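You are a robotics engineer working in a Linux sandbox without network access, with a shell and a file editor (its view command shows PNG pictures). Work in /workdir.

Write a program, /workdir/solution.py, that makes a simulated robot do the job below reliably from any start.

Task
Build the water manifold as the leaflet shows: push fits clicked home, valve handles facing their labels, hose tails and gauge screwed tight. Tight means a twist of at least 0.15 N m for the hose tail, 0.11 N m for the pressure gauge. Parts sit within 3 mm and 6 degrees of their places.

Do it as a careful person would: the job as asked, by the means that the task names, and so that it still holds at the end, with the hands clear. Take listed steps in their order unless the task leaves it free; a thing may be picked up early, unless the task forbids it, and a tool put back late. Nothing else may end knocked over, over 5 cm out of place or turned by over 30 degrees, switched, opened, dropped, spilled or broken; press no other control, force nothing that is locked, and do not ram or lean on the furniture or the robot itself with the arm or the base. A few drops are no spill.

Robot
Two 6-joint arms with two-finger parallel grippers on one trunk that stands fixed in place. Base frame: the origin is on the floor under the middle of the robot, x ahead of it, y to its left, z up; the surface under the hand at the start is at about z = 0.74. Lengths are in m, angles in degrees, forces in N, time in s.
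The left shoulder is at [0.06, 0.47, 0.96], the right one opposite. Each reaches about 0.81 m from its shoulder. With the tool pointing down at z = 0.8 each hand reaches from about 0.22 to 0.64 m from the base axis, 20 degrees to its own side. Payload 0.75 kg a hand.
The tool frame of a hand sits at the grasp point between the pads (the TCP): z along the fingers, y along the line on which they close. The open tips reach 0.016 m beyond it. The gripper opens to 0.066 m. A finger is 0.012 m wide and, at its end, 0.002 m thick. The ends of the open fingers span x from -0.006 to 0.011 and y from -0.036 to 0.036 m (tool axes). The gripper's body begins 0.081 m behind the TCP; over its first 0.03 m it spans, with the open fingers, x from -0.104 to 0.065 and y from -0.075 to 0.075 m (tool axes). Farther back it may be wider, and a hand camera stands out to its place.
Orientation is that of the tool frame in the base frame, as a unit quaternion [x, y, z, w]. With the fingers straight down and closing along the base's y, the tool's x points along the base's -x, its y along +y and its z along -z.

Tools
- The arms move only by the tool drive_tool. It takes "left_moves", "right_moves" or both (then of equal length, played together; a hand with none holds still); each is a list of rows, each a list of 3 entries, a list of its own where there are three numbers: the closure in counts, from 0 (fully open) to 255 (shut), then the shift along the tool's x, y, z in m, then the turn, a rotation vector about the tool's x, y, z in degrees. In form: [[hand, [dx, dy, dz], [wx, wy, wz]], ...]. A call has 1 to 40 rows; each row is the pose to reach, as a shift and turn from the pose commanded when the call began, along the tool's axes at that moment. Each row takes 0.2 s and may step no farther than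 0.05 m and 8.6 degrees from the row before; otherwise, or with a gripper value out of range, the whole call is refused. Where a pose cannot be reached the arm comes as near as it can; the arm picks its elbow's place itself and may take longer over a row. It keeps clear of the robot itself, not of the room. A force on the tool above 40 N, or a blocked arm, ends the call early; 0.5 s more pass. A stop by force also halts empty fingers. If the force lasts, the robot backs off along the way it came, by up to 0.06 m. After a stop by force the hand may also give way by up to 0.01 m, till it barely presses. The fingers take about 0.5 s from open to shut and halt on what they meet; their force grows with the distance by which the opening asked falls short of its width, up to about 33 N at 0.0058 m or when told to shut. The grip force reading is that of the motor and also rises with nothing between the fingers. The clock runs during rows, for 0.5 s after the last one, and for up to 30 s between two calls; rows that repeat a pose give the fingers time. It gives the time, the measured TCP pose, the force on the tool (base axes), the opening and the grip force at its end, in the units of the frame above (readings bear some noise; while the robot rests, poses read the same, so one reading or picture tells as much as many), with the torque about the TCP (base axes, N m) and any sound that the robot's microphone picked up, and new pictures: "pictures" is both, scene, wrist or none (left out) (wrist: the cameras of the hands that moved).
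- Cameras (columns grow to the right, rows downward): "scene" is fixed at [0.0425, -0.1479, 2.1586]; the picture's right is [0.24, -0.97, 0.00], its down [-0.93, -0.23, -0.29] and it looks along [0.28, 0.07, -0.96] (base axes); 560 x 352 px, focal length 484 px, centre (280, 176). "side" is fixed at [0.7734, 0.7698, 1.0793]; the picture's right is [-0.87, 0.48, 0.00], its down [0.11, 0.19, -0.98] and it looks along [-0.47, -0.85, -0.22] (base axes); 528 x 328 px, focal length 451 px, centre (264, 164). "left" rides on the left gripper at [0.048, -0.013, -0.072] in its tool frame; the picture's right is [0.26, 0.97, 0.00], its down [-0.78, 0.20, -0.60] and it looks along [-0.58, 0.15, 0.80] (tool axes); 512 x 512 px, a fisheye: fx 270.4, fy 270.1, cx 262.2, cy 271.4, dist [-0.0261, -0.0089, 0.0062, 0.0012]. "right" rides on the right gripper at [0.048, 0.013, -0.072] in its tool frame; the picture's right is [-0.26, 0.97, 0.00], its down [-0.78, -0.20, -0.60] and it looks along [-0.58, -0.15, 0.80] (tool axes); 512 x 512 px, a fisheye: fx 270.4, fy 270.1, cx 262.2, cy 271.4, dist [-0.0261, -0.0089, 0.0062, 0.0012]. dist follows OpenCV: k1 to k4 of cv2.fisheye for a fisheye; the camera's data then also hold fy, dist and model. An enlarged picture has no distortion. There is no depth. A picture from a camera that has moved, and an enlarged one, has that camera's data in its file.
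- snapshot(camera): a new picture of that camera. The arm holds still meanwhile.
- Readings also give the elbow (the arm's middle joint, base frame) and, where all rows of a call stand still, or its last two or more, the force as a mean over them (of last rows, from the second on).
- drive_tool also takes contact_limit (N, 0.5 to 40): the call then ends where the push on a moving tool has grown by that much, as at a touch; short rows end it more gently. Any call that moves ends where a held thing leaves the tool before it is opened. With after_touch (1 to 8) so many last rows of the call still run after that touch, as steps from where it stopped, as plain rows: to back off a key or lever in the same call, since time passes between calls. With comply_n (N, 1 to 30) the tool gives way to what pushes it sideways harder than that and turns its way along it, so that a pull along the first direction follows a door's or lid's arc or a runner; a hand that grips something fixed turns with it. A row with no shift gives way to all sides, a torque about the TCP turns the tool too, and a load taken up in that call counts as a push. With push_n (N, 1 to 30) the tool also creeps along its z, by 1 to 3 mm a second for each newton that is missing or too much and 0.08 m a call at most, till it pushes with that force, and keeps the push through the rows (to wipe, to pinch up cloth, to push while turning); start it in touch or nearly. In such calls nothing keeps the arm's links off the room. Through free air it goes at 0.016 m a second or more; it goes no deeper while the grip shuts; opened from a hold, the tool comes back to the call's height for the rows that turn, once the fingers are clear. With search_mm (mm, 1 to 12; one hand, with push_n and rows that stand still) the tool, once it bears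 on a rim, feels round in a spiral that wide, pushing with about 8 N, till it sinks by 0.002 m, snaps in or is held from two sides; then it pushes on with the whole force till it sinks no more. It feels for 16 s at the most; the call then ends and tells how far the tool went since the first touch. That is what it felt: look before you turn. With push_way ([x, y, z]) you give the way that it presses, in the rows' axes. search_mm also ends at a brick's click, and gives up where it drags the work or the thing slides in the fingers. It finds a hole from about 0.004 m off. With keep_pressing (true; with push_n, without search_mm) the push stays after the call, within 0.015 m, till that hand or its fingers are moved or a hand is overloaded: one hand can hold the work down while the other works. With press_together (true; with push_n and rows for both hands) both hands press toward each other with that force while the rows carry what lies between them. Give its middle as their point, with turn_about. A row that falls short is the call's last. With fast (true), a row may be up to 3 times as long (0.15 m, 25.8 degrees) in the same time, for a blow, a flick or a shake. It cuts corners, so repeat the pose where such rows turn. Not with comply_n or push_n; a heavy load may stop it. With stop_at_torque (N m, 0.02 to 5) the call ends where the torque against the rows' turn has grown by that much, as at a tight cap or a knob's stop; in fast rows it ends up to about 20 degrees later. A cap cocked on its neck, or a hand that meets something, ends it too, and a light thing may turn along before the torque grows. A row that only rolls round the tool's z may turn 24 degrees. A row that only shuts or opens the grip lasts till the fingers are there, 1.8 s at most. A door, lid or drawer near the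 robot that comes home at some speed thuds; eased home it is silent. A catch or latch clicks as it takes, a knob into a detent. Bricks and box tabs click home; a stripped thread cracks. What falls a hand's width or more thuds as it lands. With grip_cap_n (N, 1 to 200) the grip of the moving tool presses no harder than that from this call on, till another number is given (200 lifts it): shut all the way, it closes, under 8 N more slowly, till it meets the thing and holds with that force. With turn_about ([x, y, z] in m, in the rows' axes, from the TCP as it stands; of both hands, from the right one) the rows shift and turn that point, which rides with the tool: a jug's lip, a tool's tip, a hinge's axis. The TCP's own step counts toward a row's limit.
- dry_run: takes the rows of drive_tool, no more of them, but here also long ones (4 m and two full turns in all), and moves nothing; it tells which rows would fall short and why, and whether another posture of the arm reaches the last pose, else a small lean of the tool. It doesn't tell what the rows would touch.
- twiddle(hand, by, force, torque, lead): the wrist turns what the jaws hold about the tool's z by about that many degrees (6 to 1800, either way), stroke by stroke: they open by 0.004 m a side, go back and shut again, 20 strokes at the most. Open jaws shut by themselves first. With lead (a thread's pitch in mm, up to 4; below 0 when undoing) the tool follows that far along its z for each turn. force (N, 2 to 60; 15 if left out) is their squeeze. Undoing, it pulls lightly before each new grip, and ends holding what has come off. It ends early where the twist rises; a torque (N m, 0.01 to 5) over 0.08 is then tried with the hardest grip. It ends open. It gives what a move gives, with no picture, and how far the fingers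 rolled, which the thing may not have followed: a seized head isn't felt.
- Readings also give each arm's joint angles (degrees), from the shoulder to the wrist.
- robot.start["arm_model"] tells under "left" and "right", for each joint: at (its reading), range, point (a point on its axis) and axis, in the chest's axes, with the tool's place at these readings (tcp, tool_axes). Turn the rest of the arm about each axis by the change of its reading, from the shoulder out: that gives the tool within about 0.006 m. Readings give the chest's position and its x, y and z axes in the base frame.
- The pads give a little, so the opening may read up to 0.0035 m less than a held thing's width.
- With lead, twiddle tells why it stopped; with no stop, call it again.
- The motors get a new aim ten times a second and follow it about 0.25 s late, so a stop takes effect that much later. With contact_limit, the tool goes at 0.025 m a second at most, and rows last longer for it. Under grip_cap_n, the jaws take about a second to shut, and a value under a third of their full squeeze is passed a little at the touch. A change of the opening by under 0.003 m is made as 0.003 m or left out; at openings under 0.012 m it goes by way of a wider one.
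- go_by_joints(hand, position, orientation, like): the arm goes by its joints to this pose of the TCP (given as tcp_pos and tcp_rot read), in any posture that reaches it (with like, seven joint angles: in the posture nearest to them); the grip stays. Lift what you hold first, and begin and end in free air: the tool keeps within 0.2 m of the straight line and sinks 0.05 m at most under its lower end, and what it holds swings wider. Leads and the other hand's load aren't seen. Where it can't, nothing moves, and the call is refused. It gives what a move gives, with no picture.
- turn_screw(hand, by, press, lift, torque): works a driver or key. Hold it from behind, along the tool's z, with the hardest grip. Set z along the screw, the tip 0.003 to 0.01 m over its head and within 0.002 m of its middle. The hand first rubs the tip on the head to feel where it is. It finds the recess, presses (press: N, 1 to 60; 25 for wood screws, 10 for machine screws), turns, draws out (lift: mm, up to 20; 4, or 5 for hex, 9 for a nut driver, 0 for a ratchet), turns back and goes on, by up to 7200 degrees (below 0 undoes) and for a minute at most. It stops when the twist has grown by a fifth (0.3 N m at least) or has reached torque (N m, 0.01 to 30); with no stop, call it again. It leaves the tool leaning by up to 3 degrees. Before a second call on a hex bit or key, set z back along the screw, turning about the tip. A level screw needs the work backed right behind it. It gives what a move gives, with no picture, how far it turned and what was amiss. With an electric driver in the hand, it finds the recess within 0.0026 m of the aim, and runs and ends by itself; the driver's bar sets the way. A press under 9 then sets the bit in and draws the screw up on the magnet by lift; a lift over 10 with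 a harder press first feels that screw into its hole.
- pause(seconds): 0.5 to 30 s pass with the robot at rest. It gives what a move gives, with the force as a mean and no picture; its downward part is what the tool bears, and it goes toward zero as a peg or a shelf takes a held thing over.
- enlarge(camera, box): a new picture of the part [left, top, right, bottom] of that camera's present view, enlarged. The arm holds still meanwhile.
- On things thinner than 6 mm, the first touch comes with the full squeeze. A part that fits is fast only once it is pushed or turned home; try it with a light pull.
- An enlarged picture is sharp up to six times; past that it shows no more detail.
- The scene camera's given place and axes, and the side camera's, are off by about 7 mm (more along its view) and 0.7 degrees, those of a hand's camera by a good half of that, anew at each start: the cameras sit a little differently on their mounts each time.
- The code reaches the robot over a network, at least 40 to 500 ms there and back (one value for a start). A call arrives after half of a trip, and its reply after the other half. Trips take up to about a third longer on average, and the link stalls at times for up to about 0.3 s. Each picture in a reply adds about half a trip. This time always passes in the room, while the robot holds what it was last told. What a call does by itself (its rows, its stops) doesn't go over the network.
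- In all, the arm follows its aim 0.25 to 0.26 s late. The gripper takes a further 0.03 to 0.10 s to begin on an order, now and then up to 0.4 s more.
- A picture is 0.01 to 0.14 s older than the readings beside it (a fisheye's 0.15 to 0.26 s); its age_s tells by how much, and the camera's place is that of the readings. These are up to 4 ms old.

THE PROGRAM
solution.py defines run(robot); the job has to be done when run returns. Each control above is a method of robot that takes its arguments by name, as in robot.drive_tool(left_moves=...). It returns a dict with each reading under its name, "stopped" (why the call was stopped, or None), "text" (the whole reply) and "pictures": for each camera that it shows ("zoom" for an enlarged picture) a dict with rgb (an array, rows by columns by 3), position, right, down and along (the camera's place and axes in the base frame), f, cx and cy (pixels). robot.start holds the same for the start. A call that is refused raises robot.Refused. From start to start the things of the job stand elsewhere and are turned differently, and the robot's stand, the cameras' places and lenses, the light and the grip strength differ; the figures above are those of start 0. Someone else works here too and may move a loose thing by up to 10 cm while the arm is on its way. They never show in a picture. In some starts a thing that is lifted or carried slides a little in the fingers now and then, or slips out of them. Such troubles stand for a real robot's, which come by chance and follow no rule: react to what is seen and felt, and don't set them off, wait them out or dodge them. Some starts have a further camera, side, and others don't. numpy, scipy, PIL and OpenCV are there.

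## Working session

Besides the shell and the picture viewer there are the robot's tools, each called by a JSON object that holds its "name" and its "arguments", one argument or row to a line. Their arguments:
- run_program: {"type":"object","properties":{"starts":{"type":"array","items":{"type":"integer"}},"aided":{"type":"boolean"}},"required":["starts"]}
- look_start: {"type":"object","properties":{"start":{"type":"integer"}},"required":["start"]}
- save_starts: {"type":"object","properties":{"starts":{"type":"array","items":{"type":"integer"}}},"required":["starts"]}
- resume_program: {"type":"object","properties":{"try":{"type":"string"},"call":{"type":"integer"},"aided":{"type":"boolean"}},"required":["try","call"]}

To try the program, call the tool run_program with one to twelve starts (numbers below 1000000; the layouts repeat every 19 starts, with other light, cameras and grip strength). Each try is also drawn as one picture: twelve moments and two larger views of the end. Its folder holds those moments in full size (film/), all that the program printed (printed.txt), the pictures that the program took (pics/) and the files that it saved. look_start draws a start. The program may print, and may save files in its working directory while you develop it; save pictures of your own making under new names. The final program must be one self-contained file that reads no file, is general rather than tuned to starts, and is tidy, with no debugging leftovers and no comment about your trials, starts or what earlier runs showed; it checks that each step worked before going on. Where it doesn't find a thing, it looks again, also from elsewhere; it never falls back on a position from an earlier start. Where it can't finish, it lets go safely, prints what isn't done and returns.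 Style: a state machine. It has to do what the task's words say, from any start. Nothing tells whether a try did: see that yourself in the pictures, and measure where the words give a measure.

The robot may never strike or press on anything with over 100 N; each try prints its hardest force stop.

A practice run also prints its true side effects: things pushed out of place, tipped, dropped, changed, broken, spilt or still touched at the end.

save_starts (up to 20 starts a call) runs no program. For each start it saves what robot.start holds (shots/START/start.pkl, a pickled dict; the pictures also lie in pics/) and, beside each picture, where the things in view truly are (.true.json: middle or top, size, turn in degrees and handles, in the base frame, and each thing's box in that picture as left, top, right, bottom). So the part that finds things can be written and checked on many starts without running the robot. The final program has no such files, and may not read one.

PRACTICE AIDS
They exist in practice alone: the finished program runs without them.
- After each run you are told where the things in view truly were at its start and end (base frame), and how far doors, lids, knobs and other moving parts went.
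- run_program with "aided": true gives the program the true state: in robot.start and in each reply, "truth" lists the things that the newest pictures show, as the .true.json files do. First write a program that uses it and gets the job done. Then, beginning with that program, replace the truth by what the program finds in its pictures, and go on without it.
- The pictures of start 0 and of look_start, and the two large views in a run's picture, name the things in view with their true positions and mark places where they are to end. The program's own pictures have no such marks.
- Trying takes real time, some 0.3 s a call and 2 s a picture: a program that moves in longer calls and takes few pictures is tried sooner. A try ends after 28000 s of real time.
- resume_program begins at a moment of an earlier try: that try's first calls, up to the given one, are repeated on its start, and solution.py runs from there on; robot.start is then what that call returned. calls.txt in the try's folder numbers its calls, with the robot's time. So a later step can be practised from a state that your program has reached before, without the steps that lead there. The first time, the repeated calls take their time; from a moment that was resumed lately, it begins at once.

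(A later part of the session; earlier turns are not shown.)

{"name": "run_program", "arguments": {
  "starts": [13],
  "aided": true
}}

```text
start 13: the program ran to its end; ended at 2 s after 9 calls; force stops 0; side effects: none; picture: runs/004_start13/film.png
truly, at the start (base frame, m): strainer washer middle [0.411, -0.163, 0.761], turned -179.0 degrees; strainer washer middle [0.398, -0.351, 0.761], turned 53.0 degrees; strainer washer middle [0.669, -0.157, 0.751], turned -106.0 degrees; short riser pipe middle [0.342, -0.017, 0.764], turned -107.0 degrees; red valve middle [0.588, 0.404, 0.768], turned 151.0 degrees; hose tail middle [0.699, 0.186, 0.755], turned -101.0 degrees; medium riser pipe middle [0.347, 0.086, 0.764], turned -84.0 degrees; blue valve middle [0.483, 0.402, 0.768], turned 156.0 degrees; hose tail middle [0.368, 0.122, 0.767], turned -105.0 degrees; long riser pipe middle [0.398, 0.217, 0.765], turned 18.0 degrees; yellow valve middle [0.427, 0.29, 0.772], turned 116.0 degrees; hose tail middle [0.596, -0.196, 0.767], turned -143.0 degrees; gauge adaptor middle [0.337, -0.141, 0.768], turned 9.0 degrees; pressure gauge middle [0.505, -0.386, 0.77], turned -42.0 degrees; manifold pipe middle [0.515, 0.01, 0.786], turned -90.0 degrees; manifold work board middle [0.495, 0.01, 0.752], turned -90.0 degrees
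truly, at the end (base frame, m): strainer washer middle [0.411, -0.163, 0.761], turned -179.0 degrees; strainer washer middle [0.398, -0.351, 0.761], turned 53.0 degrees; strainer washer middle [0.669, -0.157, 0.751], turned -106.0 degrees; short riser pipe middle [0.342, -0.017, 0.764], turned -107.0 degrees; red valve middle [0.588, 0.404, 0.768], turned 151.0 degrees; hose tail middle [0.699, 0.186, 0.755], turned -101.0 degrees; medium riser pipe middle [0.347, 0.086, 0.764], turned -84.0 degrees; blue valve middle [0.483, 0.402, 0.768], turned 156.0 degrees; hose tail middle [0.368, 0.122, 0.767], turned -105.0 degrees; long riser pipe middle [0.398, 0.217, 0.765], turned 18.0 degrees; yellow valve middle [0.427, 0.29, 0.772], turned 116.0 degrees; hose tail middle [0.596, -0.196, 0.767], turned -143.0 degrees; gauge adaptor middle [0.337, -0.141, 0.768], turned 9.0 degrees; pressure gauge middle [0.505, -0.386, 0.77], turned -42.0 degrees; manifold pipe middle [0.515, 0.01, 0.786], turned -90.0 degrees; manifold work board middle [0.495, 0.01, 0.752], turned -90.0 degrees
o clear posture reaches the last pose from here; it does with the tool turned by [30.0, 0.0, 0.0] degrees about the base axes)', 'truth': [{'name': 'strainer washer', 'centre': [0.411, -0.163, 0.761], 'size': [0.024, 0.024, 0.018], 'yaw': -179.0, 'tilt': 0, 'foot_top_z': [0.752, 0.77]}, {'name': 'strainer washer', 'centre': [0.398, -0.351, 0.761], 'size': [0.024, 0.024, 0.018], 'yaw': 53.0, 'tilt': 0, 'foot_top_z': [0.752, 0.77]}, {'name': 'strainer washer', 'centre': [0.669, -0.157, 0.751], 'size': [0.024, 0.024, 0.018], 'yaw': -106.0, 'tilt': 83, 'foot_top_z': [0.734, 0.767]}, {'name': 'short riser pipe', 'centre': [0.342, -0.017, 0.764], 'size': [0.025, 0.025, 0.055], 'yaw': -107.0, 'tilt': 91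, 'foot_top_z': [0.749, 0.78]}, {'name': 'red valve', 'centre': [0.588, 0.404, 0.768], 'size': [0.039, 0.055, 0.063], 'yaw': 151.0, 'tilt': 90, 'foot_top_z': [0.74, 0.797]}, {'name': 'hose tail', 'centre': [0.699, 0.186, 0.755], 'size': [0.036, 0.036, 0.047], 'yaw': -101.0, 'tilt': 110, 'foot_top_z': [0.726, 0.784]}, {'name': 'medium riser pipe', 'centre': [0.347, 0.086, 0.764], 'size': [0.025, 0.025, 0.072], 'yaw': -84.0, 'tilt': 90, 'foot_top_z': [0.749, 0.779]}, {'name': 'blue valve', 'centre': [0.483, 0.402, 0.768], 'size': [0.039, 0.055, 0.063], 'yaw': 156.0, 'tilt': 90, 'foot_top_z': [0.74, 0.797]}, {'name': 'hose tail', 'centre': [0.368, 0.122, 0.767], 'size': [0.036, 0.036, 0.047], 'yaw': -105.0, 'tilt': 110, 'foot_top_z': [0.735, 0.799]}, {'name': 'long riser pipe', 'centre': [0.398, 0.217, 0.765], 'size': [0.025, 0.025, 0.09], 'yaw': 18.0, 'tilt': 90, 'foot_top_z': [0.747, 0.782]}, {'name': 'yellow valve', 'centre': [0.427, 0.29, 0.772], 'size': [0.039, 0.055, 0.063], 'yaw': 116.0, 'tilt': 90, 'foot_top_z': [0.752, 0.791]}, {'name': 'hose tail', 'centre': [0.596, -0.196, 0.767], 'size': [0.036, 0.036, 0.047], 'yaw': -143.0, 'tilt': 111, 'foot_top_z': [0.737, 0.798]}, {'name': 'gauge adaptor', 'centre': [0.337, -0.141, 0.768], 'size': [0.034, 0.034, 0.044], 'yaw': 9.0, 'tilt': 90, 'foot_top_z': [0.748, 0.789]}, {'name': 'pressure gauge', 'centre': [0.505, -0.386, 0.77], 'size': [0.042, 0.042, 0.036], 'yaw': -42.0, 'tilt': 0, 'foot_top_z': [0.752, 0.788]}, {'name': 'manifold pipe', 'centre': [0.515, 0.01, 0.786], 'size': [0.38, 0.11, 0.068], 'yaw': -90.0, 'tilt': 0, 'foot_top_z': [0.752, 0.82]}, {'name': 'manifold work board', 'centre': [0.495, 0.01, 0.752], 'size': [0.8, 0.33, 0.024], 'yaw': -90.0, 'tilt': 0, 'foot_top_z': [0.74, 0.764]}], 'pictures': {}}
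```

View /workdir/runs/003_start13/pics/000_scene.png

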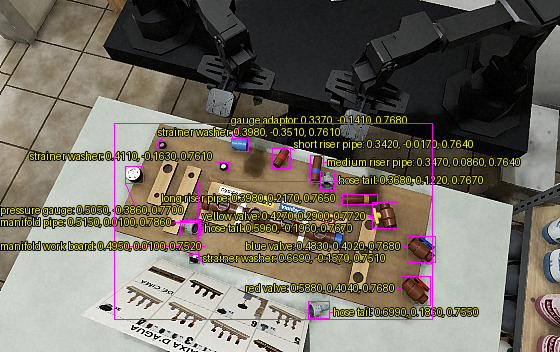

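```bash
cd /workdir; cut -c1-700 runs/004_start13/printed.txt | tail -n +2; python3 -c "
import cv2,numpy as np,glob
f=sorted(glob.glob('runs/004_start13/pics/*zoom*.png'))
im=[cv2.resize(cv2.imread(x),(560,352)) for x in f]
cv2.imwrite('pics/a.png',np.vstack([np.hstack(im[0:2]),np.hstack(im[2:4]),np.hstack(im[4:6])]))
"
```

```text
left hand would fall short: row 1 (row 1: the arm is stretched; short by 0.115 m and 0.0 degrees; no clear posture reaches the last pose from here)
{'stopped': None, 'text': 'right hand would fall short: row 1 (row 1: the arm is stretched; short by 0.118 m and 0.0 degrees; no clear posture reaches the last pose from here)', 'right hand would fall short': 'row 1 (row 1: the arm is stretched; short by 0.118 m and 0.0 degrees; no clear posture reaches the last pose from here)', 'truth': [{'name': 'strainer washer', 'centre': [0.411, -0.163, 0.761], 'size': [0.024, 0.024, 0.018], 'yaw': -179.0, 'tilt': 0, 'foot_top_z': [0.752, 0.77]}, {'name': 'strainer washer', 'centre': [0.398, -0.351, 0.761], 'size': [0.024, 0.024, 0.018], 'yaw': 53.0, 'tilt': 0, 'foot_top_z': [0.752, 0.77]}, {'name': 'strainer washer', 'centre': [0.669, -0.157, 0.751], 
{'stopped': None, 'text': 'right hand would fall short: row 1 (row 1: the arm is stretched; short by 0.017 m and 0.0 degrees; no clear posture reaches the last pose from here; it does with the tool turned by [30.0, 0.0, 0.0] degrees about the base axes)', 'right hand would fall short': 'row 1 (row 1: the arm is stretched; short by 0.017 m and 0.0 degrees; no clear posture reaches the last pose from here; it does with the tool turned by [30.0, 0.0, 0.0] degrees about the base axes)', 'truth': [{'name': 'strainer washer', 'centre': [0.411, -0.163, 0.761], 'size': [0.024, 0.024, 0.018], 'yaw': -179.0, 'tilt': 0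, 'foot_top_z': [0.752, 0.77]}, {'name': 'strainer washer', 'centre': [0.398, -0.351,
```

View /workdir/pics/a.png

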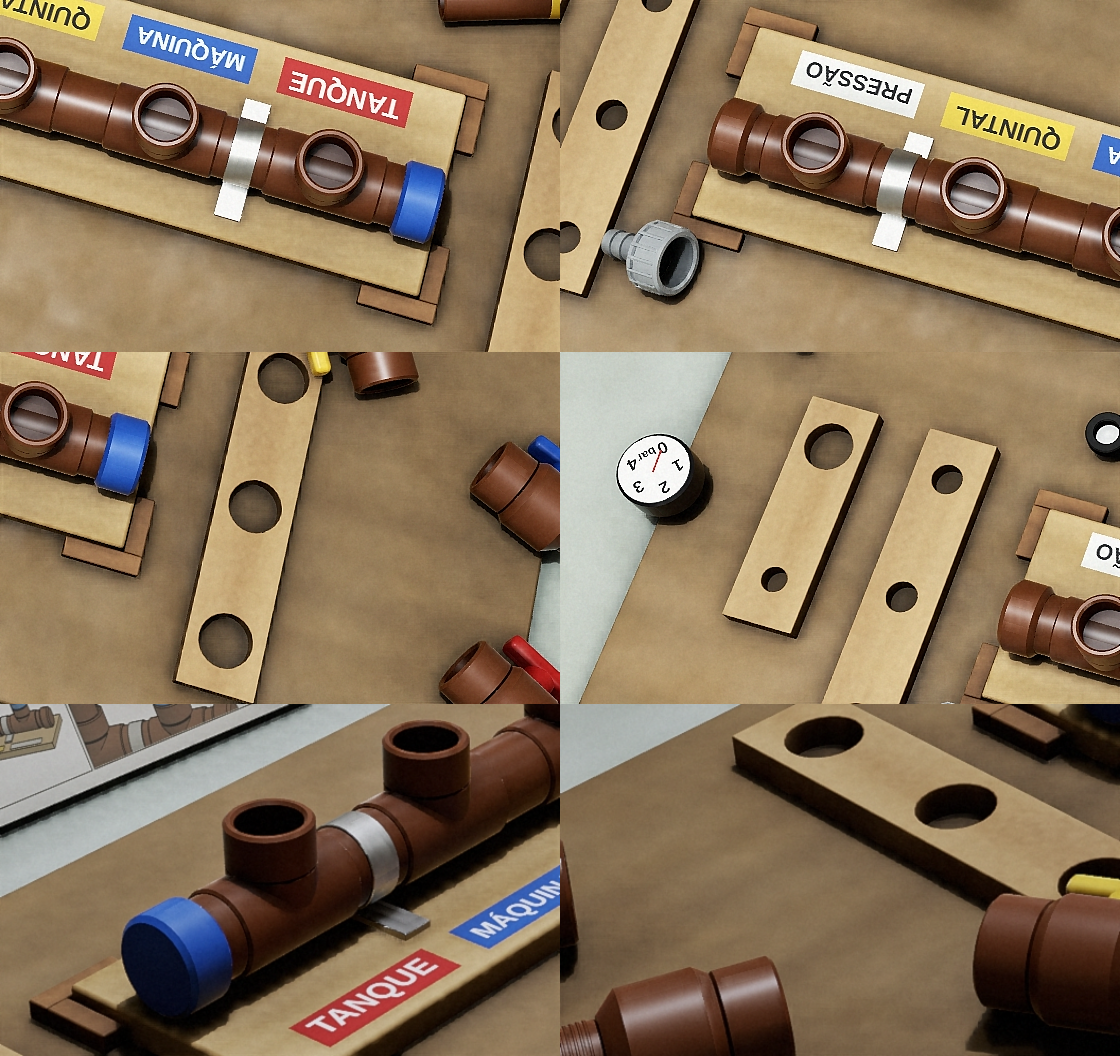

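```bash
mkdir -p /workdir/dev && cd /workdir/dev && cat > base.py <<'E'
import numpy as np, cv2
from scipy.spatial.transform import Rotation as Rot
rad=np.radians; deg=np.degrees
def unit(v):
    v=np.asarray(v,float); return v/np.linalg.norm(v,axis=-1,keepdims=True)
def rv(v): return Rot.from_rotvec(np.asarray(v,float)).as_matrix()
def logr(R): return Rot.from_matrix(R).as_rotvec()
def pose(R=None,p=(0,0,0)):
    T=np.eye(4)
    if R is not None: T[:3,:3]=R
    T[:3,3]=p; return T
def inv(T): return pose(T[:3,:3].T,-T[:3,:3].T@T[:3,3])
def app(T,X): return np.asarray(X)@T[:3,:3].T+T[:3,3]
def rx(a): c,s=np.cos(a),np.sin(a); return np.array([[1,0,0],[0,c,-s],[0,s,c]])
def ry(a): c,s=np.cos(a),np.sin(a); return np.array([[c,0,s],[0,1,0],[-s,0,c]])
def rz(a): c,s=np.cos(a),np.sin(a); return np.array([[c,-s,0],[s,c,0],[0,0,1]])
DOWN=np.diag([-1.,1,-1])
def tool_R(az,tilt,roll=0):
    "degrees: the fingers lean by tilt from straight down toward azimuth az; roll 0 has the camera underneath"
    return rz(rad(az))@ry(-rad(tilt))@DOWN@rz(rad(roll))
def tcp_of(r,h): return pose(Rot.from_quat(r[h+'_tcp_rot']).as_matrix(),r[h+'_tcp_pos'])
class Cam:
    def __init__(s,p):
        s.rgb=p.get('rgb'); s.f=p['f']; s.fy=p.get('fy',p['f']); s.cx=p['cx']; s.cy=p['cy']
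        s.k=np.array(p['dist']) if p.get('model')=='fisheye' else None
        R=np.array([p['right'],p['down'],p['along']],float).T
        u,_,v=np.linalg.svd(R); s.T=pose(u@v,p['position'])
    def proj_c(s,P):
        P=np.asarray(P,float); x,y,z=P[...,0],P[...,1],P[...,2]
        if s.k is None:
            z=np.maximum(z,1e-4); return np.stack([s.cx+s.f*x/z,s.cy+s.fy*y/z],-1)
        r=np.maximum(np.hypot(x,y),1e-12); t=np.arctan2(r,z); t2=np.minimum(t,1.3)**2
        d=t*(1+t2*(s.k[0]+t2*(s.k[1]+t2*(s.k[2]+t2*s.k[3]))))/r
        return np.stack([s.cx+s.f*x*d,s.cy+s.fy*y*d],-1)
    def proj(s,X,T=None): return s.proj_c(app(inv(s.T if T is None else T),X))
    def ray_c(s,uv):
        uv=np.asarray(uv,float); x=(uv[...,0]-s.cx)/s.f; y=(uv[...,1]-s.cy)/s.fy
        if s.k is None: return unit(np.stack([x,y,np.ones_like(x)],-1))
        d=np.maximum(np.hypot(x,y),1e-12); t=d.copy()
        for _ in range(6):
            t2=np.minimum(t,1.3)**2; t=d/(1+t2*(s.k[0]+t2*(s.k[1]+t2*(s.k[2]+t2*s.k[3]))))
        return np.stack([x/d*np.sin(t),y/d*np.sin(t),np.cos(t)],-1)
    def on_plane(s,uv,z,T=None):
        T=s.T if T is None else T
        d=s.ray_c(uv)@T[:3,:3].T
        return T[:3,3]+d*((z-T[2,3])/d[...,2])[...,None]
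SH={'left':np.array([0.06,0.47,0.96]),'right':np.array([0.06,-0.47,0.96])}
L1,L2,L3=0.3059,0.3,0.1997; A0=np.arctan2(0.06,0.3)
def fk(h,q7,frames=False):
    q=rad(np.delete(np.asarray(q7,float),2)); s=-1 if h=='left' else 1
    R1=rz(s*q[0]); R2=R1@ry(q[1]); e=SH[h]+R2@np.array([0.06,0,0.3])
    R3=R2@ry(q[2]-np.pi/2); w=e+R3@np.array([L2,0,0])
    R4=R3@rx(s*q[3]); R5=R4@ry(q[4]); R6=R5@rx(s*q[5])
    Rt=R6@np.array([[0,0,1],[0,1,0],[-1,0,0.]])
    T=pose(Rt,w+L3*Rt[:,2])
    if frames: return T,[(SH[h],s*R1[:,2]),(SH[h],R2[:,1]),(e,R3[:,1]),(w,s*R4[:,0]),(w,R5[:,1]),(w,s*R6[:,0])]
    return T
E
python3 -c "
from base import *
import pickle
for s in (0,3,8):
  d=pickle.load(open(f'../shots/{s}/start.pkl','rb'))
  for h in ('left','right'):
    T=fk(h,d['arm_model'][h]['at']); M=tcp_of(d,h)
    print((T[:3,3]-M[:3,3]).round(4),deg(logr(T[:3,:3].T@M[:3,:3])).round(2))
    C=inv(M)@Cam(d['pictures'][h]).T
    print(C.round(4)[:3].tolist())
"
cat > /workdir/solution.py <<'E'
import sys,os,time,pickle
print(os.getcwd(), os.path.exists('/workdir/dev/base.py'), os.cpu_count())
sys.path.insert(0,'/workdir/dev')
from base import *
def run(robot):
    log=[]
    cmd={h:tcp_of(robot.start,h) for h in ('left','right')}
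    def move(h,T,pic='none',g=0,hold=0):
        D=inv(cmd[h])@T; w=deg(logr(D[:3,:3])); p=D[:3,3]
        n=int(max(1,np.ceil(np.linalg.norm(p)/0.035),np.ceil(np.linalg.norm(w)/7)))
        rows=[[g,list(p*i/n),list(w*i/n)] for i in range(1,n+1)]; rows+=[rows[-1]]*hold
        t0=time.time()
        r=robot.drive_tool(**{h+'_moves':rows},pictures=pic)
        cmd[h]=T; M=tcp_of(r,h)
        print(h,n,'t',r['t'],'real %.1f'%(time.time()-t0),'err',((M[:3,3]-T[:3,3])*1000).round(1),deg(logr(M[:3,:3]@T[:3,:3].T)).round(2),r[h+'_joint angles'],r[h+'_ft_force'],r['stopped'])
        r.pop('truth',None); log.append((h,T,r)); return r
    r=move('left',pose(tool_R(0,0),[0.25,0.5,1.0]))
    print(r['text'])
    r=move('right',pose(tool_R(0,0),[0.25,-0.5,1.0]))
    log.append(('scene',None,robot.snapshot(camera='scene')))
    c=Cam(robot.start['pictures']['scene'])
    for y in (0.33,0.11,-0.11,-0.33):
        u,v=c.proj([0.5,y+0.01,0.76]); t0=time.time()
        log.append(('scene',None,robot.enlarge(camera='scene',box=[int(u-70),int(v-44),int(u+70),int(v+44)])))
        print('real',time.time()-t0)
    for h,s in (('left',1),('right',-1)):
        for p,az,tilt,roll in [([0.42,0.25,0.95],0,0,0),([0.42,0.12,0.92],-30,0,0),([0.5,0.13,0.90],-40,20,0),([0.53,0.13,0.90],-40,45,0),([0.53,0.05,0.90],-40,45,0),([0.53,0.05,0.90],-10,45,0),([0.53,0.05,0.90],-75,45,0),([0.53,0.05,0.90],-40,45,0),([0.53,0.05,0.90],-40,60,0),([0.45,0.2,0.92],-30,20,0),([0.45,0.2,0.92],-30,20,80),([0.45,0.2,0.92],-30,20,160),([0.52,0.1,0.92],-40,45,160),([0.45,0.2,0.92],-30,20,80),([0.42,0.25,0.88],0,0,0)]:
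            move(h,pose(tool_R(s*az,tilt,s*roll),[p[0],s*p[1],p[2]]),'wrist')
        T=pose(tool_R(-s*40,45,0),[0.53,s*0.05,0.90]); move(h,T)
        for ax in (0,1,2):
            for k in (1,2,3,4,3,2,1,0):
                T2=T.copy(); T2[ax,3]+=k*0.001; move(h,T2)
        move(h,pose(tool_R(0,0),[0.4,s*0.3,1.0]));move(h,pose(tool_R(0,0),[0.25,s*0.5,1.0]))
    pickle.dump(log,open('log.pkl','wb'))
E
```

```text
[ 0.     -0.0002  0.    ] [ 0.06 -0.07 -0.04]
[[0.2558, -0.7763, -0.5762, 0.0495], [0.9667, 0.2039, 0.1545, -0.0131], [-0.0025, -0.5965, 0.8026, -0.0715]]
[ 0.0003  0.0003 -0.    ] [-0.03 -0.11  0.06]
[[-0.2559, -0.7768, -0.5754, 0.0485], [0.9667, -0.2059, -0.1521, 0.0131], [-0.0003, -0.5951, 0.8036, -0.0722]]
[ 0.0002 -0.0003 -0.    ] [-0.1  -0.11 -0.03]
[[0.2575, -0.7758, -0.5761, 0.0493], [0.9663, 0.2074, 0.1526, -0.0131], [0.0012, -0.596, 0.803, -0.0717]]
[ 0.0001  0.0001 -0.0003] [-0.03 -0.07  0.04]
[[-0.255, -0.776, -0.5768, 0.0488], [0.9669, -0.2044, -0.1525, 0.0129], [0.0004, -0.5966, 0.8025, -0.0721]]
[ 0.0002 -0.0002  0.0002] [ 0.01 -0.12  0.03]
[[0.2565, -0.7758, -0.5764, 0.0472], [0.9665, 0.2065, 0.1521, -0.0129], [0.001, -0.5962, 0.8029, -0.0719]]
[0.0002 0.0001 0.0002] [ 0.01 -0.09  0.04]
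[[-0.2563, -0.7757, -0.5767, 0.0483], [0.9666, -0.2052, -0.1537, 0.0123], [0.0009, -0.5969, 0.8023, -0.0725]]
```

{"name": "run_program", "arguments": {
  "starts": [13]
}}

```text
start 13: the program ran to its end; ended at 131 s after 91 calls; force stops 0; side effects: none; picture: runs/005_start13/film.png
truly, at the start (base frame, m): strainer washer middle [0.411, -0.163, 0.761], turned -179.0 degrees; strainer washer middle [0.398, -0.351, 0.761], turned 53.0 degrees; strainer washer middle [0.669, -0.157, 0.751], turned -106.0 degrees; short riser pipe middle [0.342, -0.017, 0.764], turned -107.0 degrees; red valve middle [0.588, 0.404, 0.768], turned 151.0 degrees; hose tail middle [0.699, 0.186, 0.755], turned -101.0 degrees; medium riser pipe middle [0.347, 0.086, 0.764], turned -84.0 degrees; blue valve middle [0.483, 0.402, 0.768], turned 156.0 degrees; hose tail middle [0.368, 0.122, 0.767], turned -105.0 degrees; long riser pipe middle [0.398, 0.217, 0.765], turned 18.0 degrees; yellow valve middle [0.427, 0.29, 0.772], turned 116.0 degrees; hose tail middle [0.596, -0.196, 0.767], turned -143.0 degrees; gauge adaptor middle [0.337, -0.141, 0.768], turned 9.0 degrees; pressure gauge middle [0.505, -0.386, 0.77], turned -42.0 degrees; manifold pipe middle [0.515, 0.01, 0.786], turned -90.0 degrees; manifold work board middle [0.495, 0.01, 0.752], turned -90.0 degrees
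truly, at the end (base frame, m): strainer washer middle [0.411, -0.163, 0.761], turned -179.0 degrees; strainer washer middle [0.398, -0.351, 0.761], turned 53.0 degrees; strainer washer middle [0.669, -0.157, 0.751], turned -106.0 degrees; short riser pipe middle [0.342, -0.017, 0.764], turned -107.0 degrees; red valve middle [0.588, 0.404, 0.768], turned 151.0 degrees; hose tail middle [0.699, 0.186, 0.755], turned -101.0 degrees; medium riser pipe middle [0.347, 0.086, 0.764], turned -84.0 degrees; blue valve middle [0.483, 0.402, 0.768], turned 156.0 degrees; hose tail middle [0.368, 0.122, 0.767], turned -105.0 degrees; long riser pipe middle [0.398, 0.217, 0.765], turned 18.0 degrees; yellow valve middle [0.427, 0.29, 0.772], turned 116.0 degrees; hose tail middle [0.596, -0.196, 0.767], turned -143.0 degrees; gauge adaptor middle [0.337, -0.141, 0.768], turned 9.0 degrees; pressure gauge middle [0.505, -0.386, 0.77], turned -42.0 degrees
6.2, 0.0, 76.3, -2.7, 27.1, 4.1] [1.6, 1.4, 1.2] None
right 1 t 112.5 real 0.6 err [1.3 0.9 0.1] [-2.79  3.64  0.08] [42.1, 36.2, 0.0, 76.3, -2.7, 27.1, 4.1] [2.1, 1.6, 1.2] None
right 1 t 113.4 real 0.4 err [ 1.6 -0.4 -0.1] [-2.71  3.68 -0.12] [42.1, 36.2, 0.0, 76.3, -2.8, 27.1, 4.3] [0.8, 0.7, 1.2] None
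right 1 t 114.2 real 0.4 err [ 1.5 -1.3 -0.2] [-2.71  3.68 -0.12] [42.2, 36.2, 0.0, 76.3, -2.9, 27.1, 4.4] [0.8, 0.8, 0.0] None
right 1 t 115.0 real 0.4 err [ 0.9 -1.8 -0.3] [-2.71  3.68 -0.12] [42.3, 36.2, 0.0, 76.3, -3.0, 27.1, 4.6] [-2.6, -2.7, -0.8] None
right 1 t 115.9 real 0.4 err [-0.4 -1.3 -0.2] [-2.71  3.56 -0.03] [42.5, 36.2, 0.0, 76.3, -3.2, 27.1, 4.9] [-3.1, -3.4, 0.0] None
right 1 t 116.7 real 0.4 err [-0.4 -0.3 -0.2] [-2.71  3.56 -0.03] [42.5, 36.2, 0.0, 76.3, -3.3, 27.1, 4.9] [-3.1, -2.2, 0.8] None
right 1 t 117.6 real 0.4 err [-0.4  0.8 -0.2] [-2.75  3.54  0.07] [42.5, 36.2, 0.0, 76.3, -3.2, 27.1, 4.8] [0.4, 1.0, 0.8] None
right 1 t 118.4 real 0.6 err [-0.5  1.9 -0.4] [-2.89  3.61  0.04] [42.5, 36.2, 0.0, 76.3, -3.1, 27.1, 4.6] [1.6, 1.0, -0.3] None
right 1 t 119.3 real 0.4 err [-0.5  2.9 -0.9] [-2.79  3.64  0.08] [42.4, 36.2, 0.0, 76.4, -3.0, 27.1, 4.5] [1.7, 2.4, 0.7] None
right 1 t 120.1 real 0.4 err [-0.5  2.6 -2.3] [-2.79  3.64  0.08] [42.4, 36.2, 0.0, 76.4, -3.0, 27.1, 4.4] [2.3, 2.6, 0.0] None
right 1 t 121.0 real 0.4 err [-0.5  2.4 -3.4] [-2.96  3.69  0.16] [42.4, 36.2, 0.0, 76.5, -2.9, 27.1, 4.4] [1.4, 2.3, 0.1] None
right 1 t 121.8 real 0.4 err [-0.3  1.6 -4.5] [-2.96  3.69  0.16] [42.3, 36.2, 0.0, 76.5, -2.8, 27.1, 4.2] [0.4, 1.2, -0.2] None
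right 1 t 122.7 real 0.4 err [-0.5  1.3 -5.8] [-3.01  3.83  0.14] [42.3, 36.2, 0.0, 76.5, -2.8, 27.3, 4.2] [-0.5, 0.5, -0.3] None
right 1 t 123.5 real 0.4 err [-0.5  1.3 -4.7] [-3.01  3.83  0.14] [42.3, 36.2, 0.0, 76.5, -2.8, 27.3, 4.2] [0.4, 0.9, 0.1] None
right 1 t 124.4 real 0.4 err [-0.5  1.2 -3.7] [-3.01  3.83  0.14] [42.3, 36.2, 0.0, 76.5, -2.8, 27.3, 4.2] [0.5, 1.3, -0.4] None
right 1 t 125.2 real 0.6 err [-0.5  1.2 -2.7] [-3.01  3.83  0.14] [42.3, 36.2, 0.0, 76.5, -2.8, 27.3, 4.2] [1.0, 0.4, 0.2] None
right 1 t 126.0 real 0.4 err [-0.4  1.3 -1.7] [-3.    3.79  0.17] [42.3, 36.2, 0.0, 76.5, -2.8, 27.2, 4.2] [0.9, -0.1, 0.1] None
right 9 t 128.6 real 1.3 err [ 7.9  7.1 14.1] [-2.87  3.78  0.34] [27.4, 9.5, 0.0, 86.7, -0.7, 88.4, 27.0] [4.4, 1.8, 0.4] None
right 8 t 130.8 real 1.2 err [ 9.   7.2 37.6] [-1.72  3.09  0.11] [-4.6, -28.1, 0.0, 121.1, -2.0, 90.0, -4.7] [2.9, -1.1, 1.4] None
```

```bash
cd /workdir; ls runs/005*; cat runs/005*/printed.txt | head -95
```

```text
calls.txt
film
film.png
log.pkl
pics
printed.txt
solution.py
/workdir/runs/005_start13 True 2
left 11 t 3.0 real 1.5 err [-1.  -3.  -0.1] [-0.57  0.46  0.  ] [-8.7, -31.0, 0.0, 130.2, 0.6, 81.3, -8.9] [2.4, -0.6, 0.9] None
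t: 3.0
left_tcp_pos: [0.249, 0.497, 0.9999]
left_tcp_rot: [0.0, 1.0, -0.005, -0.004]
left_ft_force: [2.4, -0.6, 0.9]
left_ft_torque: [0.02, 0.13, -0.03]
left_opening: 0.0659
left_finger_force: 0.1
left_joint angles: [-8.7, -31.0, 0.0, 130.2, 0.6, 81.3, -8.9]
left_elbow: [-0.042, 0.4541, 1.2479]
right_tcp_pos: [0.3325, -0.1172, 1.0287]
right_tcp_rot: [-0.002, 1.0, -0.007, -0.004]
right_ft_force: [-0.4, -0.8, 0.3]
right_ft_torque: [0.03, 0.02, -0.01]
right_opening: 0.0659
right_finger_force: 0.0
right_joint angles: [52.3, 18.0, 0.0, 71.8, 0.0, 91.2, 52.1]
right_elbow: [0.1509, -0.3519, 1.227]
left joints allow a turn about the tool's z of: [160.0, -180.0]
chest position: [-0.0001, 0.0001, 0.9598]
chest axes: [[1.0, 0.0, 0.0], [0.0, 1.0, 0.0], [0.0, 0.0, 1.0]]
right 12 t 6.1 real 1.6 err [ 0.8  0.7 -0.8] [ 0.8  -0.11  0.  ] [-9.6, -30.9, 0.0, 130.3, 0.8, 80.7, -9.8] [2.5, -0.9, 1.3] None
real 0.46590280532836914
real 0.5006828308105469
real 0.4434683322906494
real 0.4083528518676758
left 9 t 9.7 real 2.2 err [-3.4 -0.9  0.8] [-0.23  0.23 -0.11] [31.6, 14.3, 0.0, 92.2, 0.4, 73.5, 31.3] [-2.5, 2.9, -0.6] None
left 5 t 11.4 real 1.7 err [-1.4  0.2  0.3] [-0.27  0.31  0.45] [44.1, 31.6, 0.0, 70.8, 0.4, 77.7, 14.4] [-3.5, 3.7, -0.6] None
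left 4 t 13.0 real 1.7 err [-2.8  0.8 -8.8] [0.71 1.26 0.26] [37.4, 31.7, 0.0, 78.6, 1.3, 51.2, -2.9] [4.7, -2.8, -1.1] None
left 4 t 14.5 real 1.7 err [ -3.   -2.  -11.4] [ 0.69  1.3  -0.59] [34.8, 27.5, 0.0, 95.8, 17.8, 13.9, -21.4] [4.4, -2.9, -1.5] None
left 3 t 15.8 real 1.5 err [-0.9  1.3  2.1] [-0.2   0.41 -0.14] [42.1, 34.2, 0.0, 81.6, -3.2, 19.3, 4.7] [-3.5, 4.0, 1.1] None
left 5 t 17.5 real 1.6 err [-1.1  1.1  0.7] [-0.17  0.28 -0.02] [50.0, 39.3, 0.0, 72.6, -44.3, 39.9, 67.7] [-3.3, 3.8, 0.3] None
left 10 t 20.3 real 2.5 err [-2.1  0.6  0.6] [0.19 0.18 0.24] [33.3, 39.6, 0.0, 72.0, 45.2, 41.2, -69.1] [-4.7, 2.6, 0.7] None
left 5 t 22.0 real 1.6 err [ -1.8  -0.5 -14.6] [0.49 1.51 0.12] [42.3, 36.1, 0.0, 81.0, -3.2, 19.5, 5.1] [3.7, -4.8, -1.5] None
left 3 t 23.4 real 1.7 err [ -0.4  -0.3 -12.5] [ 3.63  4.89 -0.08] [42.3, 34.8, 0.0, 89.1, -34.9, 2.7, 36.4] [2.7, -4.5, -2.9] None
left 6 t 25.8 real 2.0 err [-0.4 -1.   2.8] [ 3.24  4.38 -0.15] [35.6, 17.4, 0.0, 94.5, -2.3, 53.6, 6.5] [2.7, -0.6, -1.7] None
left 12 t 28.9 real 2.5 err [-0.2 -0.1  4.1] [3.25 4.5  0.24] [35.6, 17.3, 0.0, 94.5, -2.6, 53.9, -73.0] [0.6, 0.0, -1.9] None
left 12 t 32.0 real 2.7 err [ 0.3 -1.   4.8] [3.06 4.33 0.25] [35.6, 17.2, 0.0, 94.4, -2.4, 53.7, -153.1] [3.2, -2.8, -1.3] None
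left 4 t 33.6 real 1.7 err [-0.3  2.1  2.9] [3.08 3.92 0.09] [38.3, 26.7, 0.0, 88.1, 2.7, 25.2, -163.7] [-2.6, 1.7, 0.3] None
left 14 t 37.1 real 2.6 err [ 2.5 -3.2  5.6] [ 3.14  3.74 -0.39] [35.7, 17.5, 0.0, 94.0, -2.7, 53.5, -73.5] [3.5, -3.2, -1.3] None
left 16 t 41.0 real 2.8 err [-0.2 -2.  21. ] [ 2.41  2.98 -0.57] [31.9, 20.6, 0.0, 93.0, -0.5, 70.3, 31.4] [-1.7, 0.8, 0.8] None
left 9 t 43.8 real 1.3 err [-2.8  1.   0.3] [3.04 3.71 0.02] [42.4, 35.4, 0.0, 77.6, -3.4, 26.9, 4.9] [-3.0, 2.5, 1.3] None
left 1 t 44.6 real 0.6 err [-3.6  0.1  0.6] [2.81 3.52 0.07] [42.4, 35.4, 0.0, 77.6, -3.1, 26.6, 4.7] [-3.9, 3.1, -0.4] None
left 1 t 45.5 real 0.4 err [-3.9 -0.6  1.2] [ 2.7   3.4  -0.09] [42.4, 35.6, 0.0, 77.2, -3.0, 26.7, 4.5] [-3.3, 3.1, 0.6] None
left 1 t 46.3 real 0.4 err [-3.5 -0.7  1.3] [ 2.74  3.5  -0.1 ] [42.3, 35.8, 0.0, 76.9, -2.8, 26.8, 4.2] [-5.2, 3.6, -0.2] None
left 1 t 47.2 real 0.4 err [-3.8 -0.8  0.7] [ 2.74  3.5  -0.1 ] [42.2, 36.0, 0.0, 76.7, -2.7, 26.8, 4.0] [-5.2, 4.0, 0.6] None
left 1 t 48.0 real 0.4 err [-2.6 -0.8  1. ] [ 2.74  3.5  -0.1 ] [42.2, 36.0, 0.0, 76.6, -2.7, 26.9, 4.0] [-3.8, 3.0, -0.5] None
left 1 t 48.9 real 0.4 err [-1.6 -0.9  1. ] [ 2.74  3.5  -0.1 ] [42.2, 36.0, 0.0, 76.6, -2.7, 26.9, 4.0] [0.8, 1.1, 1.1] None
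left 1 t 49.7 real 0.6 err [-0.6 -0.8  0.9] [ 2.74  3.5  -0.1 ] [42.2, 36.0, 0.0, 76.6, -2.7, 26.9, 4.0] [0.5, 0.1, -0.1] None
left 1 t 50.5 real 0.4 err [ 0.5 -0.6  0.7] [ 2.74  3.5  -0.1 ] [42.2, 36.0, 0.0, 76.6, -2.8, 26.9, 4.2] [1.4, -1.2, 0.9] None
left 1 t 51.4 real 0.4 err [-0.4 -0.9 -1.6] [ 2.83  3.63 -0.18] [42.2, 36.0, 0.0, 76.9, -2.8, 26.8, 4.2] [1.9, -2.3, 0.1] None
left 1 t 52.2 real 0.4 err [-1.2 -1.1 -3.2] [ 3.    3.79 -0.17] [42.2, 36.0, 0.0, 77.2, -2.8, 26.7, 4.2] [1.6, -1.7, -0.1] None
left 1 t 53.1 real 0.4 err [-1.8 -2.  -3.8] [ 3.01  3.83 -0.14] [42.2, 36.0, 0.0, 77.4, -2.7, 26.6, 4.0] [3.5, -2.4, 0.2] None
left 1 t 53.9 real 0.4 err [-1.  -2.4 -3.9] [ 3.01  3.83 -0.14] [42.1, 36.0, 0.0, 77.4, -2.6, 26.6, 3.9] [2.6, -2.8, -0.1] None
left 1 t 54.8 real 0.6 err [-1.  -1.3 -4. ] [ 3.01  3.83 -0.14] [42.1, 36.0, 0.0, 77.4, -2.6, 26.6, 3.8] [1.6, -1.8, -0.6] None
left 1 t 55.8 real 0.5 err [-1.  -0.3 -4. ] [ 3.01  3.83 -0.14] [42.1, 36.0, 0.0, 77.4, -2.6, 26.6, 3.8] [-0.5, 0.4, -0.6] None
left 1 t 56.6 real 0.4 err [-0.9  0.7 -3.9] [ 3.01  3.83 -0.14] [42.1, 36.0, 0.0, 77.4, -2.6, 26.6, 3.9] [-2.2, 2.6, -0.1] None
left 1 t 57.5 real 0.4 err [-0.6  1.8 -3.4] [ 2.97  3.85 -0.04] [42.1, 36.0, 0.0, 77.3, -2.8, 26.7, 4.1] [-2.8, 1.9, -0.9] None
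left 1 t 58.3 real 0.4 err [-0.6  1.7 -4.3] [ 2.94  3.75 -0.02] [42.1, 36.0, 0.0, 77.3, -2.8, 26.7, 4.1] [-1.7, 2.7, -0.8] None
left 1 t 59.1 real 0.4 err [-0.9  2.1 -5.6] [3.07 3.93 0.09] [42.1, 36.0, 0.0, 77.3, -2.8, 26.9, 4.2] [-2.0, 2.0, -0.1] None
left 1 t 60.0 real 0.6 err [-0.9  2.  -6.5] [ 3.11  3.91 -0.01] [42.1, 36.0, 0.0, 77.2, -2.8, 26.9, 4.2] [-1.9, 0.1, -0.9] None
left 1 t 60.8 real 0.4 err [-1.2  2.2 -7.6] [3.26 4.01 0.05] [42.1, 36.0, 0.0, 77.2, -2.8, 27.1, 4.2] [-1.4, 1.4, -2.1] None
left 1 t 61.7 real 0.4 err [-1.2  2.1 -6.4] [3.26 4.01 0.05] [42.1, 36.0, 0.0, 77.2, -2.8, 27.1, 4.2] [-0.3, 0.7, -0.7] None
left 1 t 62.5 real 0.4 err [-1.1  2.  -5.2] [ 3.15  4.01 -0.02] [42.1, 36.0, 0.0, 77.2, -2.8, 27.1, 4.2] [-1.1, 0.9, -0.8] None
left 1 t 63.3 real 0.4 err [-0.9  1.9 -4.1] [ 3.15  4.01 -0.02] [42.1, 36.0, 0.0, 77.2, -2.8, 27.1, 4.2] [-1.1, 0.6, 0.2] None
left 1 t 64.2 real 0.4 err [-0.6  1.6 -2.7] [ 2.97  3.85 -0.04] [42.1, 36.0, 0.0, 77.1, -2.8, 26.9, 4.2] [-1.9, 1.1, 0.7] None
left 9 t 66.6 real 1.4 err [ 8.5 -7.6 15.8] [ 2.75  3.67 -0.23] [27.4, 9.6, 0.0, 86.4, -0.7, 88.7, 27.1] [3.7, -2.3, 0.1] None
left 8 t 68.9 real 1.2 err [ 9.3 -5.1 35.3] [1.95 3.1  0.  ] [-5.0, -28.0, 0.0, 121.5, -2.1, 89.5, -4.9] [2.3, -0.4, 0.9] None
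right 9 t 71.3 real 2.0 err [-2.8 -2.   1.9] [0.46 0.34 0.  ] [31.1, 14.1, 0.0, 92.3, 0.6, 73.6, 30.8] [-3.4, -2.5, -1.9] None
right 5 t 73.0 real 1.6 err [-0.9 -1.8  2.1] [ 0.16  0.28 -0.45] [44.0, 31.4, 0.0, 70.8, 0.3, 77.9, 14.3] [-4.5, -4.0, -0.6] None
right 4 t 74.6 real 1.6 err [-1.2 -0.2 -6.2] [-0.67  0.77 -0.16] [37.5, 31.6, 0.0, 78.2, 1.0, 51.3, -2.9] [5.3, 3.8, -0.9] None
right 4 t 76.1 real 1.6 err [ -0.8   1.4 -10.3] [-0.58  1.12  0.46] [34.6, 27.6, 0.0, 95.6, 17.6, 13.8, -21.2] [5.1, 3.3, -1.9] None
right 3 t 77.4 real 1.4 err [-3.5 -1.2  0.4] [ 0.22  0.19 -0.03] [42.4, 34.0, 0.0, 82.5, -4.4, 18.6, 6.1] [-3.9, -3.7, 0.3] None
right 5 t 79.2 real 1.6 err [-1.6 -1.4  0.9] [0.07 0.42 0.23] [50.0, 39.1, 0.0, 72.9, -44.3, 39.8, 67.6] [-3.8, -4.2, 0.5] None
right 10 t 81.9 real 2.3 err [-1.9 -0.3  0.6] [-0.28  0.06 -0.13] [33.3, 39.8, 0.0, 71.8, 44.9, 41.4, -69.0] [-5.5, -2.6, 0.9] None
right 5 t 83.7 real 1.7 err [ -0.1   0.2 -13.1] [-0.62  1.42 -0.02] [42.2, 36.2, 0.0, 80.6, -4.0, 19.8, 5.7] [5.9, 5.6, -0.8] None
right 3 t 85.1 real 1.5 err [  0.1   1.3 -11.9] [-3.48  4.95  0.05] [42.4, 34.8, 0.0, 88.9, -34.6, 2.8, 36.2] [3.1, 4.2, -2.1] None
right 6 t 87.5 real 2.0 err [0.7 2.8 2.2] [-3.19  4.26  0.07] [35.8, 17.7, 0.0, 94.3, -2.6, 53.5, 6.8] [0.8, 0.2, -2.7] None
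right 12 t 90.7 real 2.3 err [0.3 1.4 4.6] [-3.1   4.51 -0.12] [35.6, 17.4, 0.0, 94.1, -2.4, 54.1, -73.2] [2.7, 1.6, -0.4] None
right 12 t 93.8 real 2.4 err [1.  1.3 5.5] [-3.08  4.32 -0.14] [35.6, 17.4, 0.0, 94.1, -2.5, 54.0, -153.2] [1.9, 2.2, -1.4] None
right 4 t 95.3 real 1.6 err [ 0.2 -4.5  4.7] [-3.19  3.9  -0.13] [38.0, 26.4, 0.0, 88.2, 3.1, 25.5, -164.2] [-4.1, -3.3, -0.2] None
right 14 t 99.1 real 2.8 err [2.7 2.5 6.8] [-2.97  4.11 -0.04] [35.6, 17.5, 0.0, 93.7, -2.5, 54.1, -73.3] [3.3, 2.1, -0.7] None
right 16 t 103.0 real 2.8 err [-0.3  1.2 20.2] [-2.52  3.21  0.34] [31.8, 20.7, 0.0, 92.9, -0.5, 70.4, 31.5] [-2.5, -2.3, 0.7] None
right 9 t 105.7 real 1.4 err [ 0.  -1.6  1.2] [-3.06  3.71 -0.26] [42.2, 35.7, 0.0, 76.8, -3.3, 27.4, 4.8] [-2.7, -3.0, -0.3] None
right 1 t 106.6 real 0.6 err [-0.6 -0.3  1.8] [-2.71  3.56 -0.03] [42.2, 35.8, 0.0, 76.8, -2.9, 27.1, 4.3] [-1.3, -1.5, 0.6] None
right 1 t 107.4 real 0.4 err [-1.9 -0.3 -0.2] [-2.92  3.71  0.06] [42.2, 35.9, 0.0, 76.8, -2.8, 27.1, 4.2] [-4.2, -4.3, 1.3] None
right 1 t 108.2 real 0.4 err [-2.2  0.4  0. ] [-2.89  3.61  0.04] [42.2, 36.1, 0.0, 76.5, -2.7, 27.1, 4.1] [-4.1, -4.3, -0.5] None
right 1 t 109.1 real 0.4 err [-2.8  1.3  0.5] [-2.74  3.5   0.1 ] [42.2, 36.2, 0.0, 76.3, -2.6, 27.2, 3.9] [-4.0, -4.9, -0.2] None
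right 1 t 110.0 real 0.4 err [-1.7  1.3  0.5] [-2.78  3.49  0.2 ] [42.1, 36.2, 0.0, 76.2, -2.6, 27.2, 3.8] [-1.4, -1.1, 0.8] None
right 1 t 110.8 real 0.4 err [-0.7  1.2  0.4] [-2.78  3.49  0.2 ] [42.1, 36.2, 0.0, 76.2, -2.6, 27.1, 3.8] [1.1, 0.7, 0.4] None
right 1 t 111.7 real 0.4 err [0.4 1.  0.3] [-2.71  3.56 -0.03] [42.1, 36.2, 0.0, 76.3, -2.7, 27.1, 4.1] [1.6, 1.4, 1.2] None
right 1 t 112.5 real 0.6 err [1.3 0.9 0.1] [-2.79  3.64  0.08] [42.1, 36.2, 0.0, 76.3, -2.7, 27.1, 4.1] [2.1, 1.6, 1.2] None
right 1 t 113.4 real 0.4 err [ 1.6 -0.4 -0.1] [-2.71  3.68 -0.12] [42.1, 36.2, 0.0, 76.3, -2.8, 27.1, 4.3] [0.8, 0.7, 1.2] None
right 1 t 114.2 real 0.4 err [ 1.5 -1.3 -0.2] [-2.71  3.68 -0.12] [42.2, 36.2, 0.0, 76.3, -2.9, 27.1, 4.4] [0.8, 0.8, 0.0] None
```

```bash
cd /workdir/dev && cat >> base.py <<'E'
def ik(h,T,flip=False):
    "six joint angles in degrees (elbow up), or None"
    s=-1 if h=='left' else 1
    w=T[:3,3]-L3*T[:3,2]-SH[h]; az=np.arctan2(w[1],w[0]); r=np.hypot(w[0],w[1]); d=np.hypot(r,w[2])
    if d>L1+L2-1e-4 or d<0.05: return None
    up=np.arctan2(r,w[2])-np.arccos((L1*L1+d*d-L2*L2)/(2*L1*d))
    el=np.pi-np.arccos((L1*L1+L2*L2-d*d)/(2*L1*L2))
    q2=up-A0; q3=el+A0
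    M=(rz(az)@ry(q2+q3-np.pi/2)).T@T[:3,:3]@np.array([[0,0,-1],[0,1,0],[1,0,0.]])
    b=np.arccos(np.clip(M[0,0],-1,1)); a=np.arctan2(M[1,0],-M[2,0]); c=np.arctan2(M[0,1],M[0,2])
    if flip: b=-b; a=a-np.pi*np.sign(a); c=c-np.pi*np.sign(c)
    return deg([s*az,q2,q3,s*a,b,s*c])
def q6(r,h): return np.delete(np.array(r[h+'_joint angles'],float),2)
def fk6(h,q,**k): return fk(h,np.insert(q,2,0),**k)
E
python3 -c "
from base import *
import pickle
np.set_printoptions(suppress=True,linewidth=200,precision=2)
log=pickle.load(open('../runs/005_start13/log.pkl','rb'))
prev={}
for h,T,r in log:
    if h=='scene': continue
    q=q6(r,h); qc=ik(h,T)
    if h in prev and abs(qc-q).max()<3: print(h,'moved',q-prev[h],'err',q-qc, (ik(h,tcp_of(r,h))-q))
    prev[h]=q
sc=[Cam(list(r['pictures'].values())[0]) for h,T,r in log if h=='scene']
res=0.0005
ys=0.01+np.arange(0.42,-0.42,-res); xs=0.495+np.arange(0.19,-0.19,-res)
Y,X=np.meshgrid(ys,xs); out=np.zeros(X.shape+(3,),np.uint8)
for c in sc:
    uv=c.proj(np.stack([X,Y,X*0+0.764],-1)).astype(np.float32)
    ok=(uv[...,0]>1)&(uv[...,0]<558)&(uv[...,1]>1)&(uv[...,1]<350)
    out[ok]=cv2.remap(c.rgb,uv[...,0]-.5,uv[...,1]-.5,cv2.INTER_CUBIC)[ok]
cv2.imwrite('../pics/a.png',out[...,::-1])
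ims=[list(r['pictures'].values())[0]['rgb'] for h,T,r in log if h=='left' and r['pictures']]
cv2.imwrite('../pics/b.png',np.vstack([np.hstack([ims[i] for i in (1,3,4)]),np.hstack([ims[i] for i in (6,12,14)])])[...,::-1])
"
```

```text
left moved [ 40.3  45.3 -38.   -0.2  -7.8  40.2] err [ 0.17 -0.42  0.43  0.4  -0.01 -0.13] [ 0.03 -0.02  0.05 -0.07  0.04  0.12]
left moved [ 12.5  17.3 -21.4   0.    4.2 -16.9] err [-0.09 -0.17  0.31  0.4  -0.04  0.21] [ 0.02 -0.06  0.03  0.02 -0.04  0.09]
left moved [ -6.7   0.1   7.8   0.9 -26.5 -17.3] err [ 0.03  0.98 -0.06  0.14  0.56  0.31] [ 0.05 -0.11  0.   -0.04  0.05  0.03]
left moved [ -2.6  -4.2  17.2  16.5 -37.3 -18.5] err [ 0.24  1.26 -0.49  0.68  0.74 -0.85] [-0.04 -0.06  0.19  0.21 -0.07 -0.14]
left moved [  7.3   6.7 -14.2 -21.    5.4  26.1] err [-0.2  -0.38  0.14  1.79  0.25 -1.64] [-0.   -0.04  0.09 -0.07  0.07  0.07]
left moved [  7.9   5.1  -9.  -41.1  20.6  63. ] err [-0.08 -0.26  0.28  0.75 -0.14 -0.54] [-0.   -0.13  0.19 -0.32 -0.03  0.33]
left moved [ -16.7    0.3   -0.6   89.5    1.3 -136.8] err [ 0.1  -0.42  0.53 -0.2  -0.25  0.44] [ 0.03 -0.04  0.09 -0.1   0.06  0.06]
left moved [  9.   -3.5   9.  -48.4 -21.7  74.2] err [ 0.    1.52 -0.46  1.79  0.45 -1.24] [ 0.03 -0.06  0.15 -0.6  -0.16  0.67]
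right moved [ 40.7  45.  -38.   -0.2  -7.1  40.6] err [-0.33 -0.62  0.53  0.6   0.09 -0.63] [ 0.02 -0.07  0.1  -0.01  0.02  0.16]
right moved [ 12.9  17.3 -21.5  -0.3   4.3 -16.5] err [-0.19 -0.37  0.31  0.3   0.16  0.11] [-0.01 -0.06  0.03  0.02  0.03  0.08]
right moved [ -6.5   0.2   7.4   0.7 -26.6 -17.2] err [ 0.13  0.88 -0.46 -0.16  0.66  0.31] [-0.02 -0.1   0.13 -0.04 -0.09  0.06]
right moved [ -2.9  -4.   17.4  16.6 -37.5 -18.3] err [ 0.04  1.36 -0.69  0.48  0.64 -0.65] [-0.03 -0.08  0.12  0.55  0.02 -0.52]
right moved [  7.8   6.4 -13.1 -22.    4.8  27.3] err [ 0.1  -0.58  1.04  0.59 -0.45 -0.24] [-0.   -0.06  0.04 -0.36  0.01  0.33]
right moved [  7.6   5.1  -9.6 -39.9  21.2  61.5] err [-0.08 -0.46  0.58  0.75 -0.24 -0.64] [-0.04 -0.07  0.02 -0.02  0.03 -0.03]
right moved [ -16.7    0.7   -1.1   89.2    1.6 -136.6] err [ 0.1  -0.22  0.33 -0.5  -0.05  0.54] [ 0.07 -0.17  0.14  0.03 -0.11 -0.03]
right moved [  8.9  -3.6   8.8 -48.9 -21.6  74.7] err [-0.1   1.62 -0.86  0.99  0.75 -0.64] [-0.01 -0.11  0.12  0.43 -0.08 -0.43]
```

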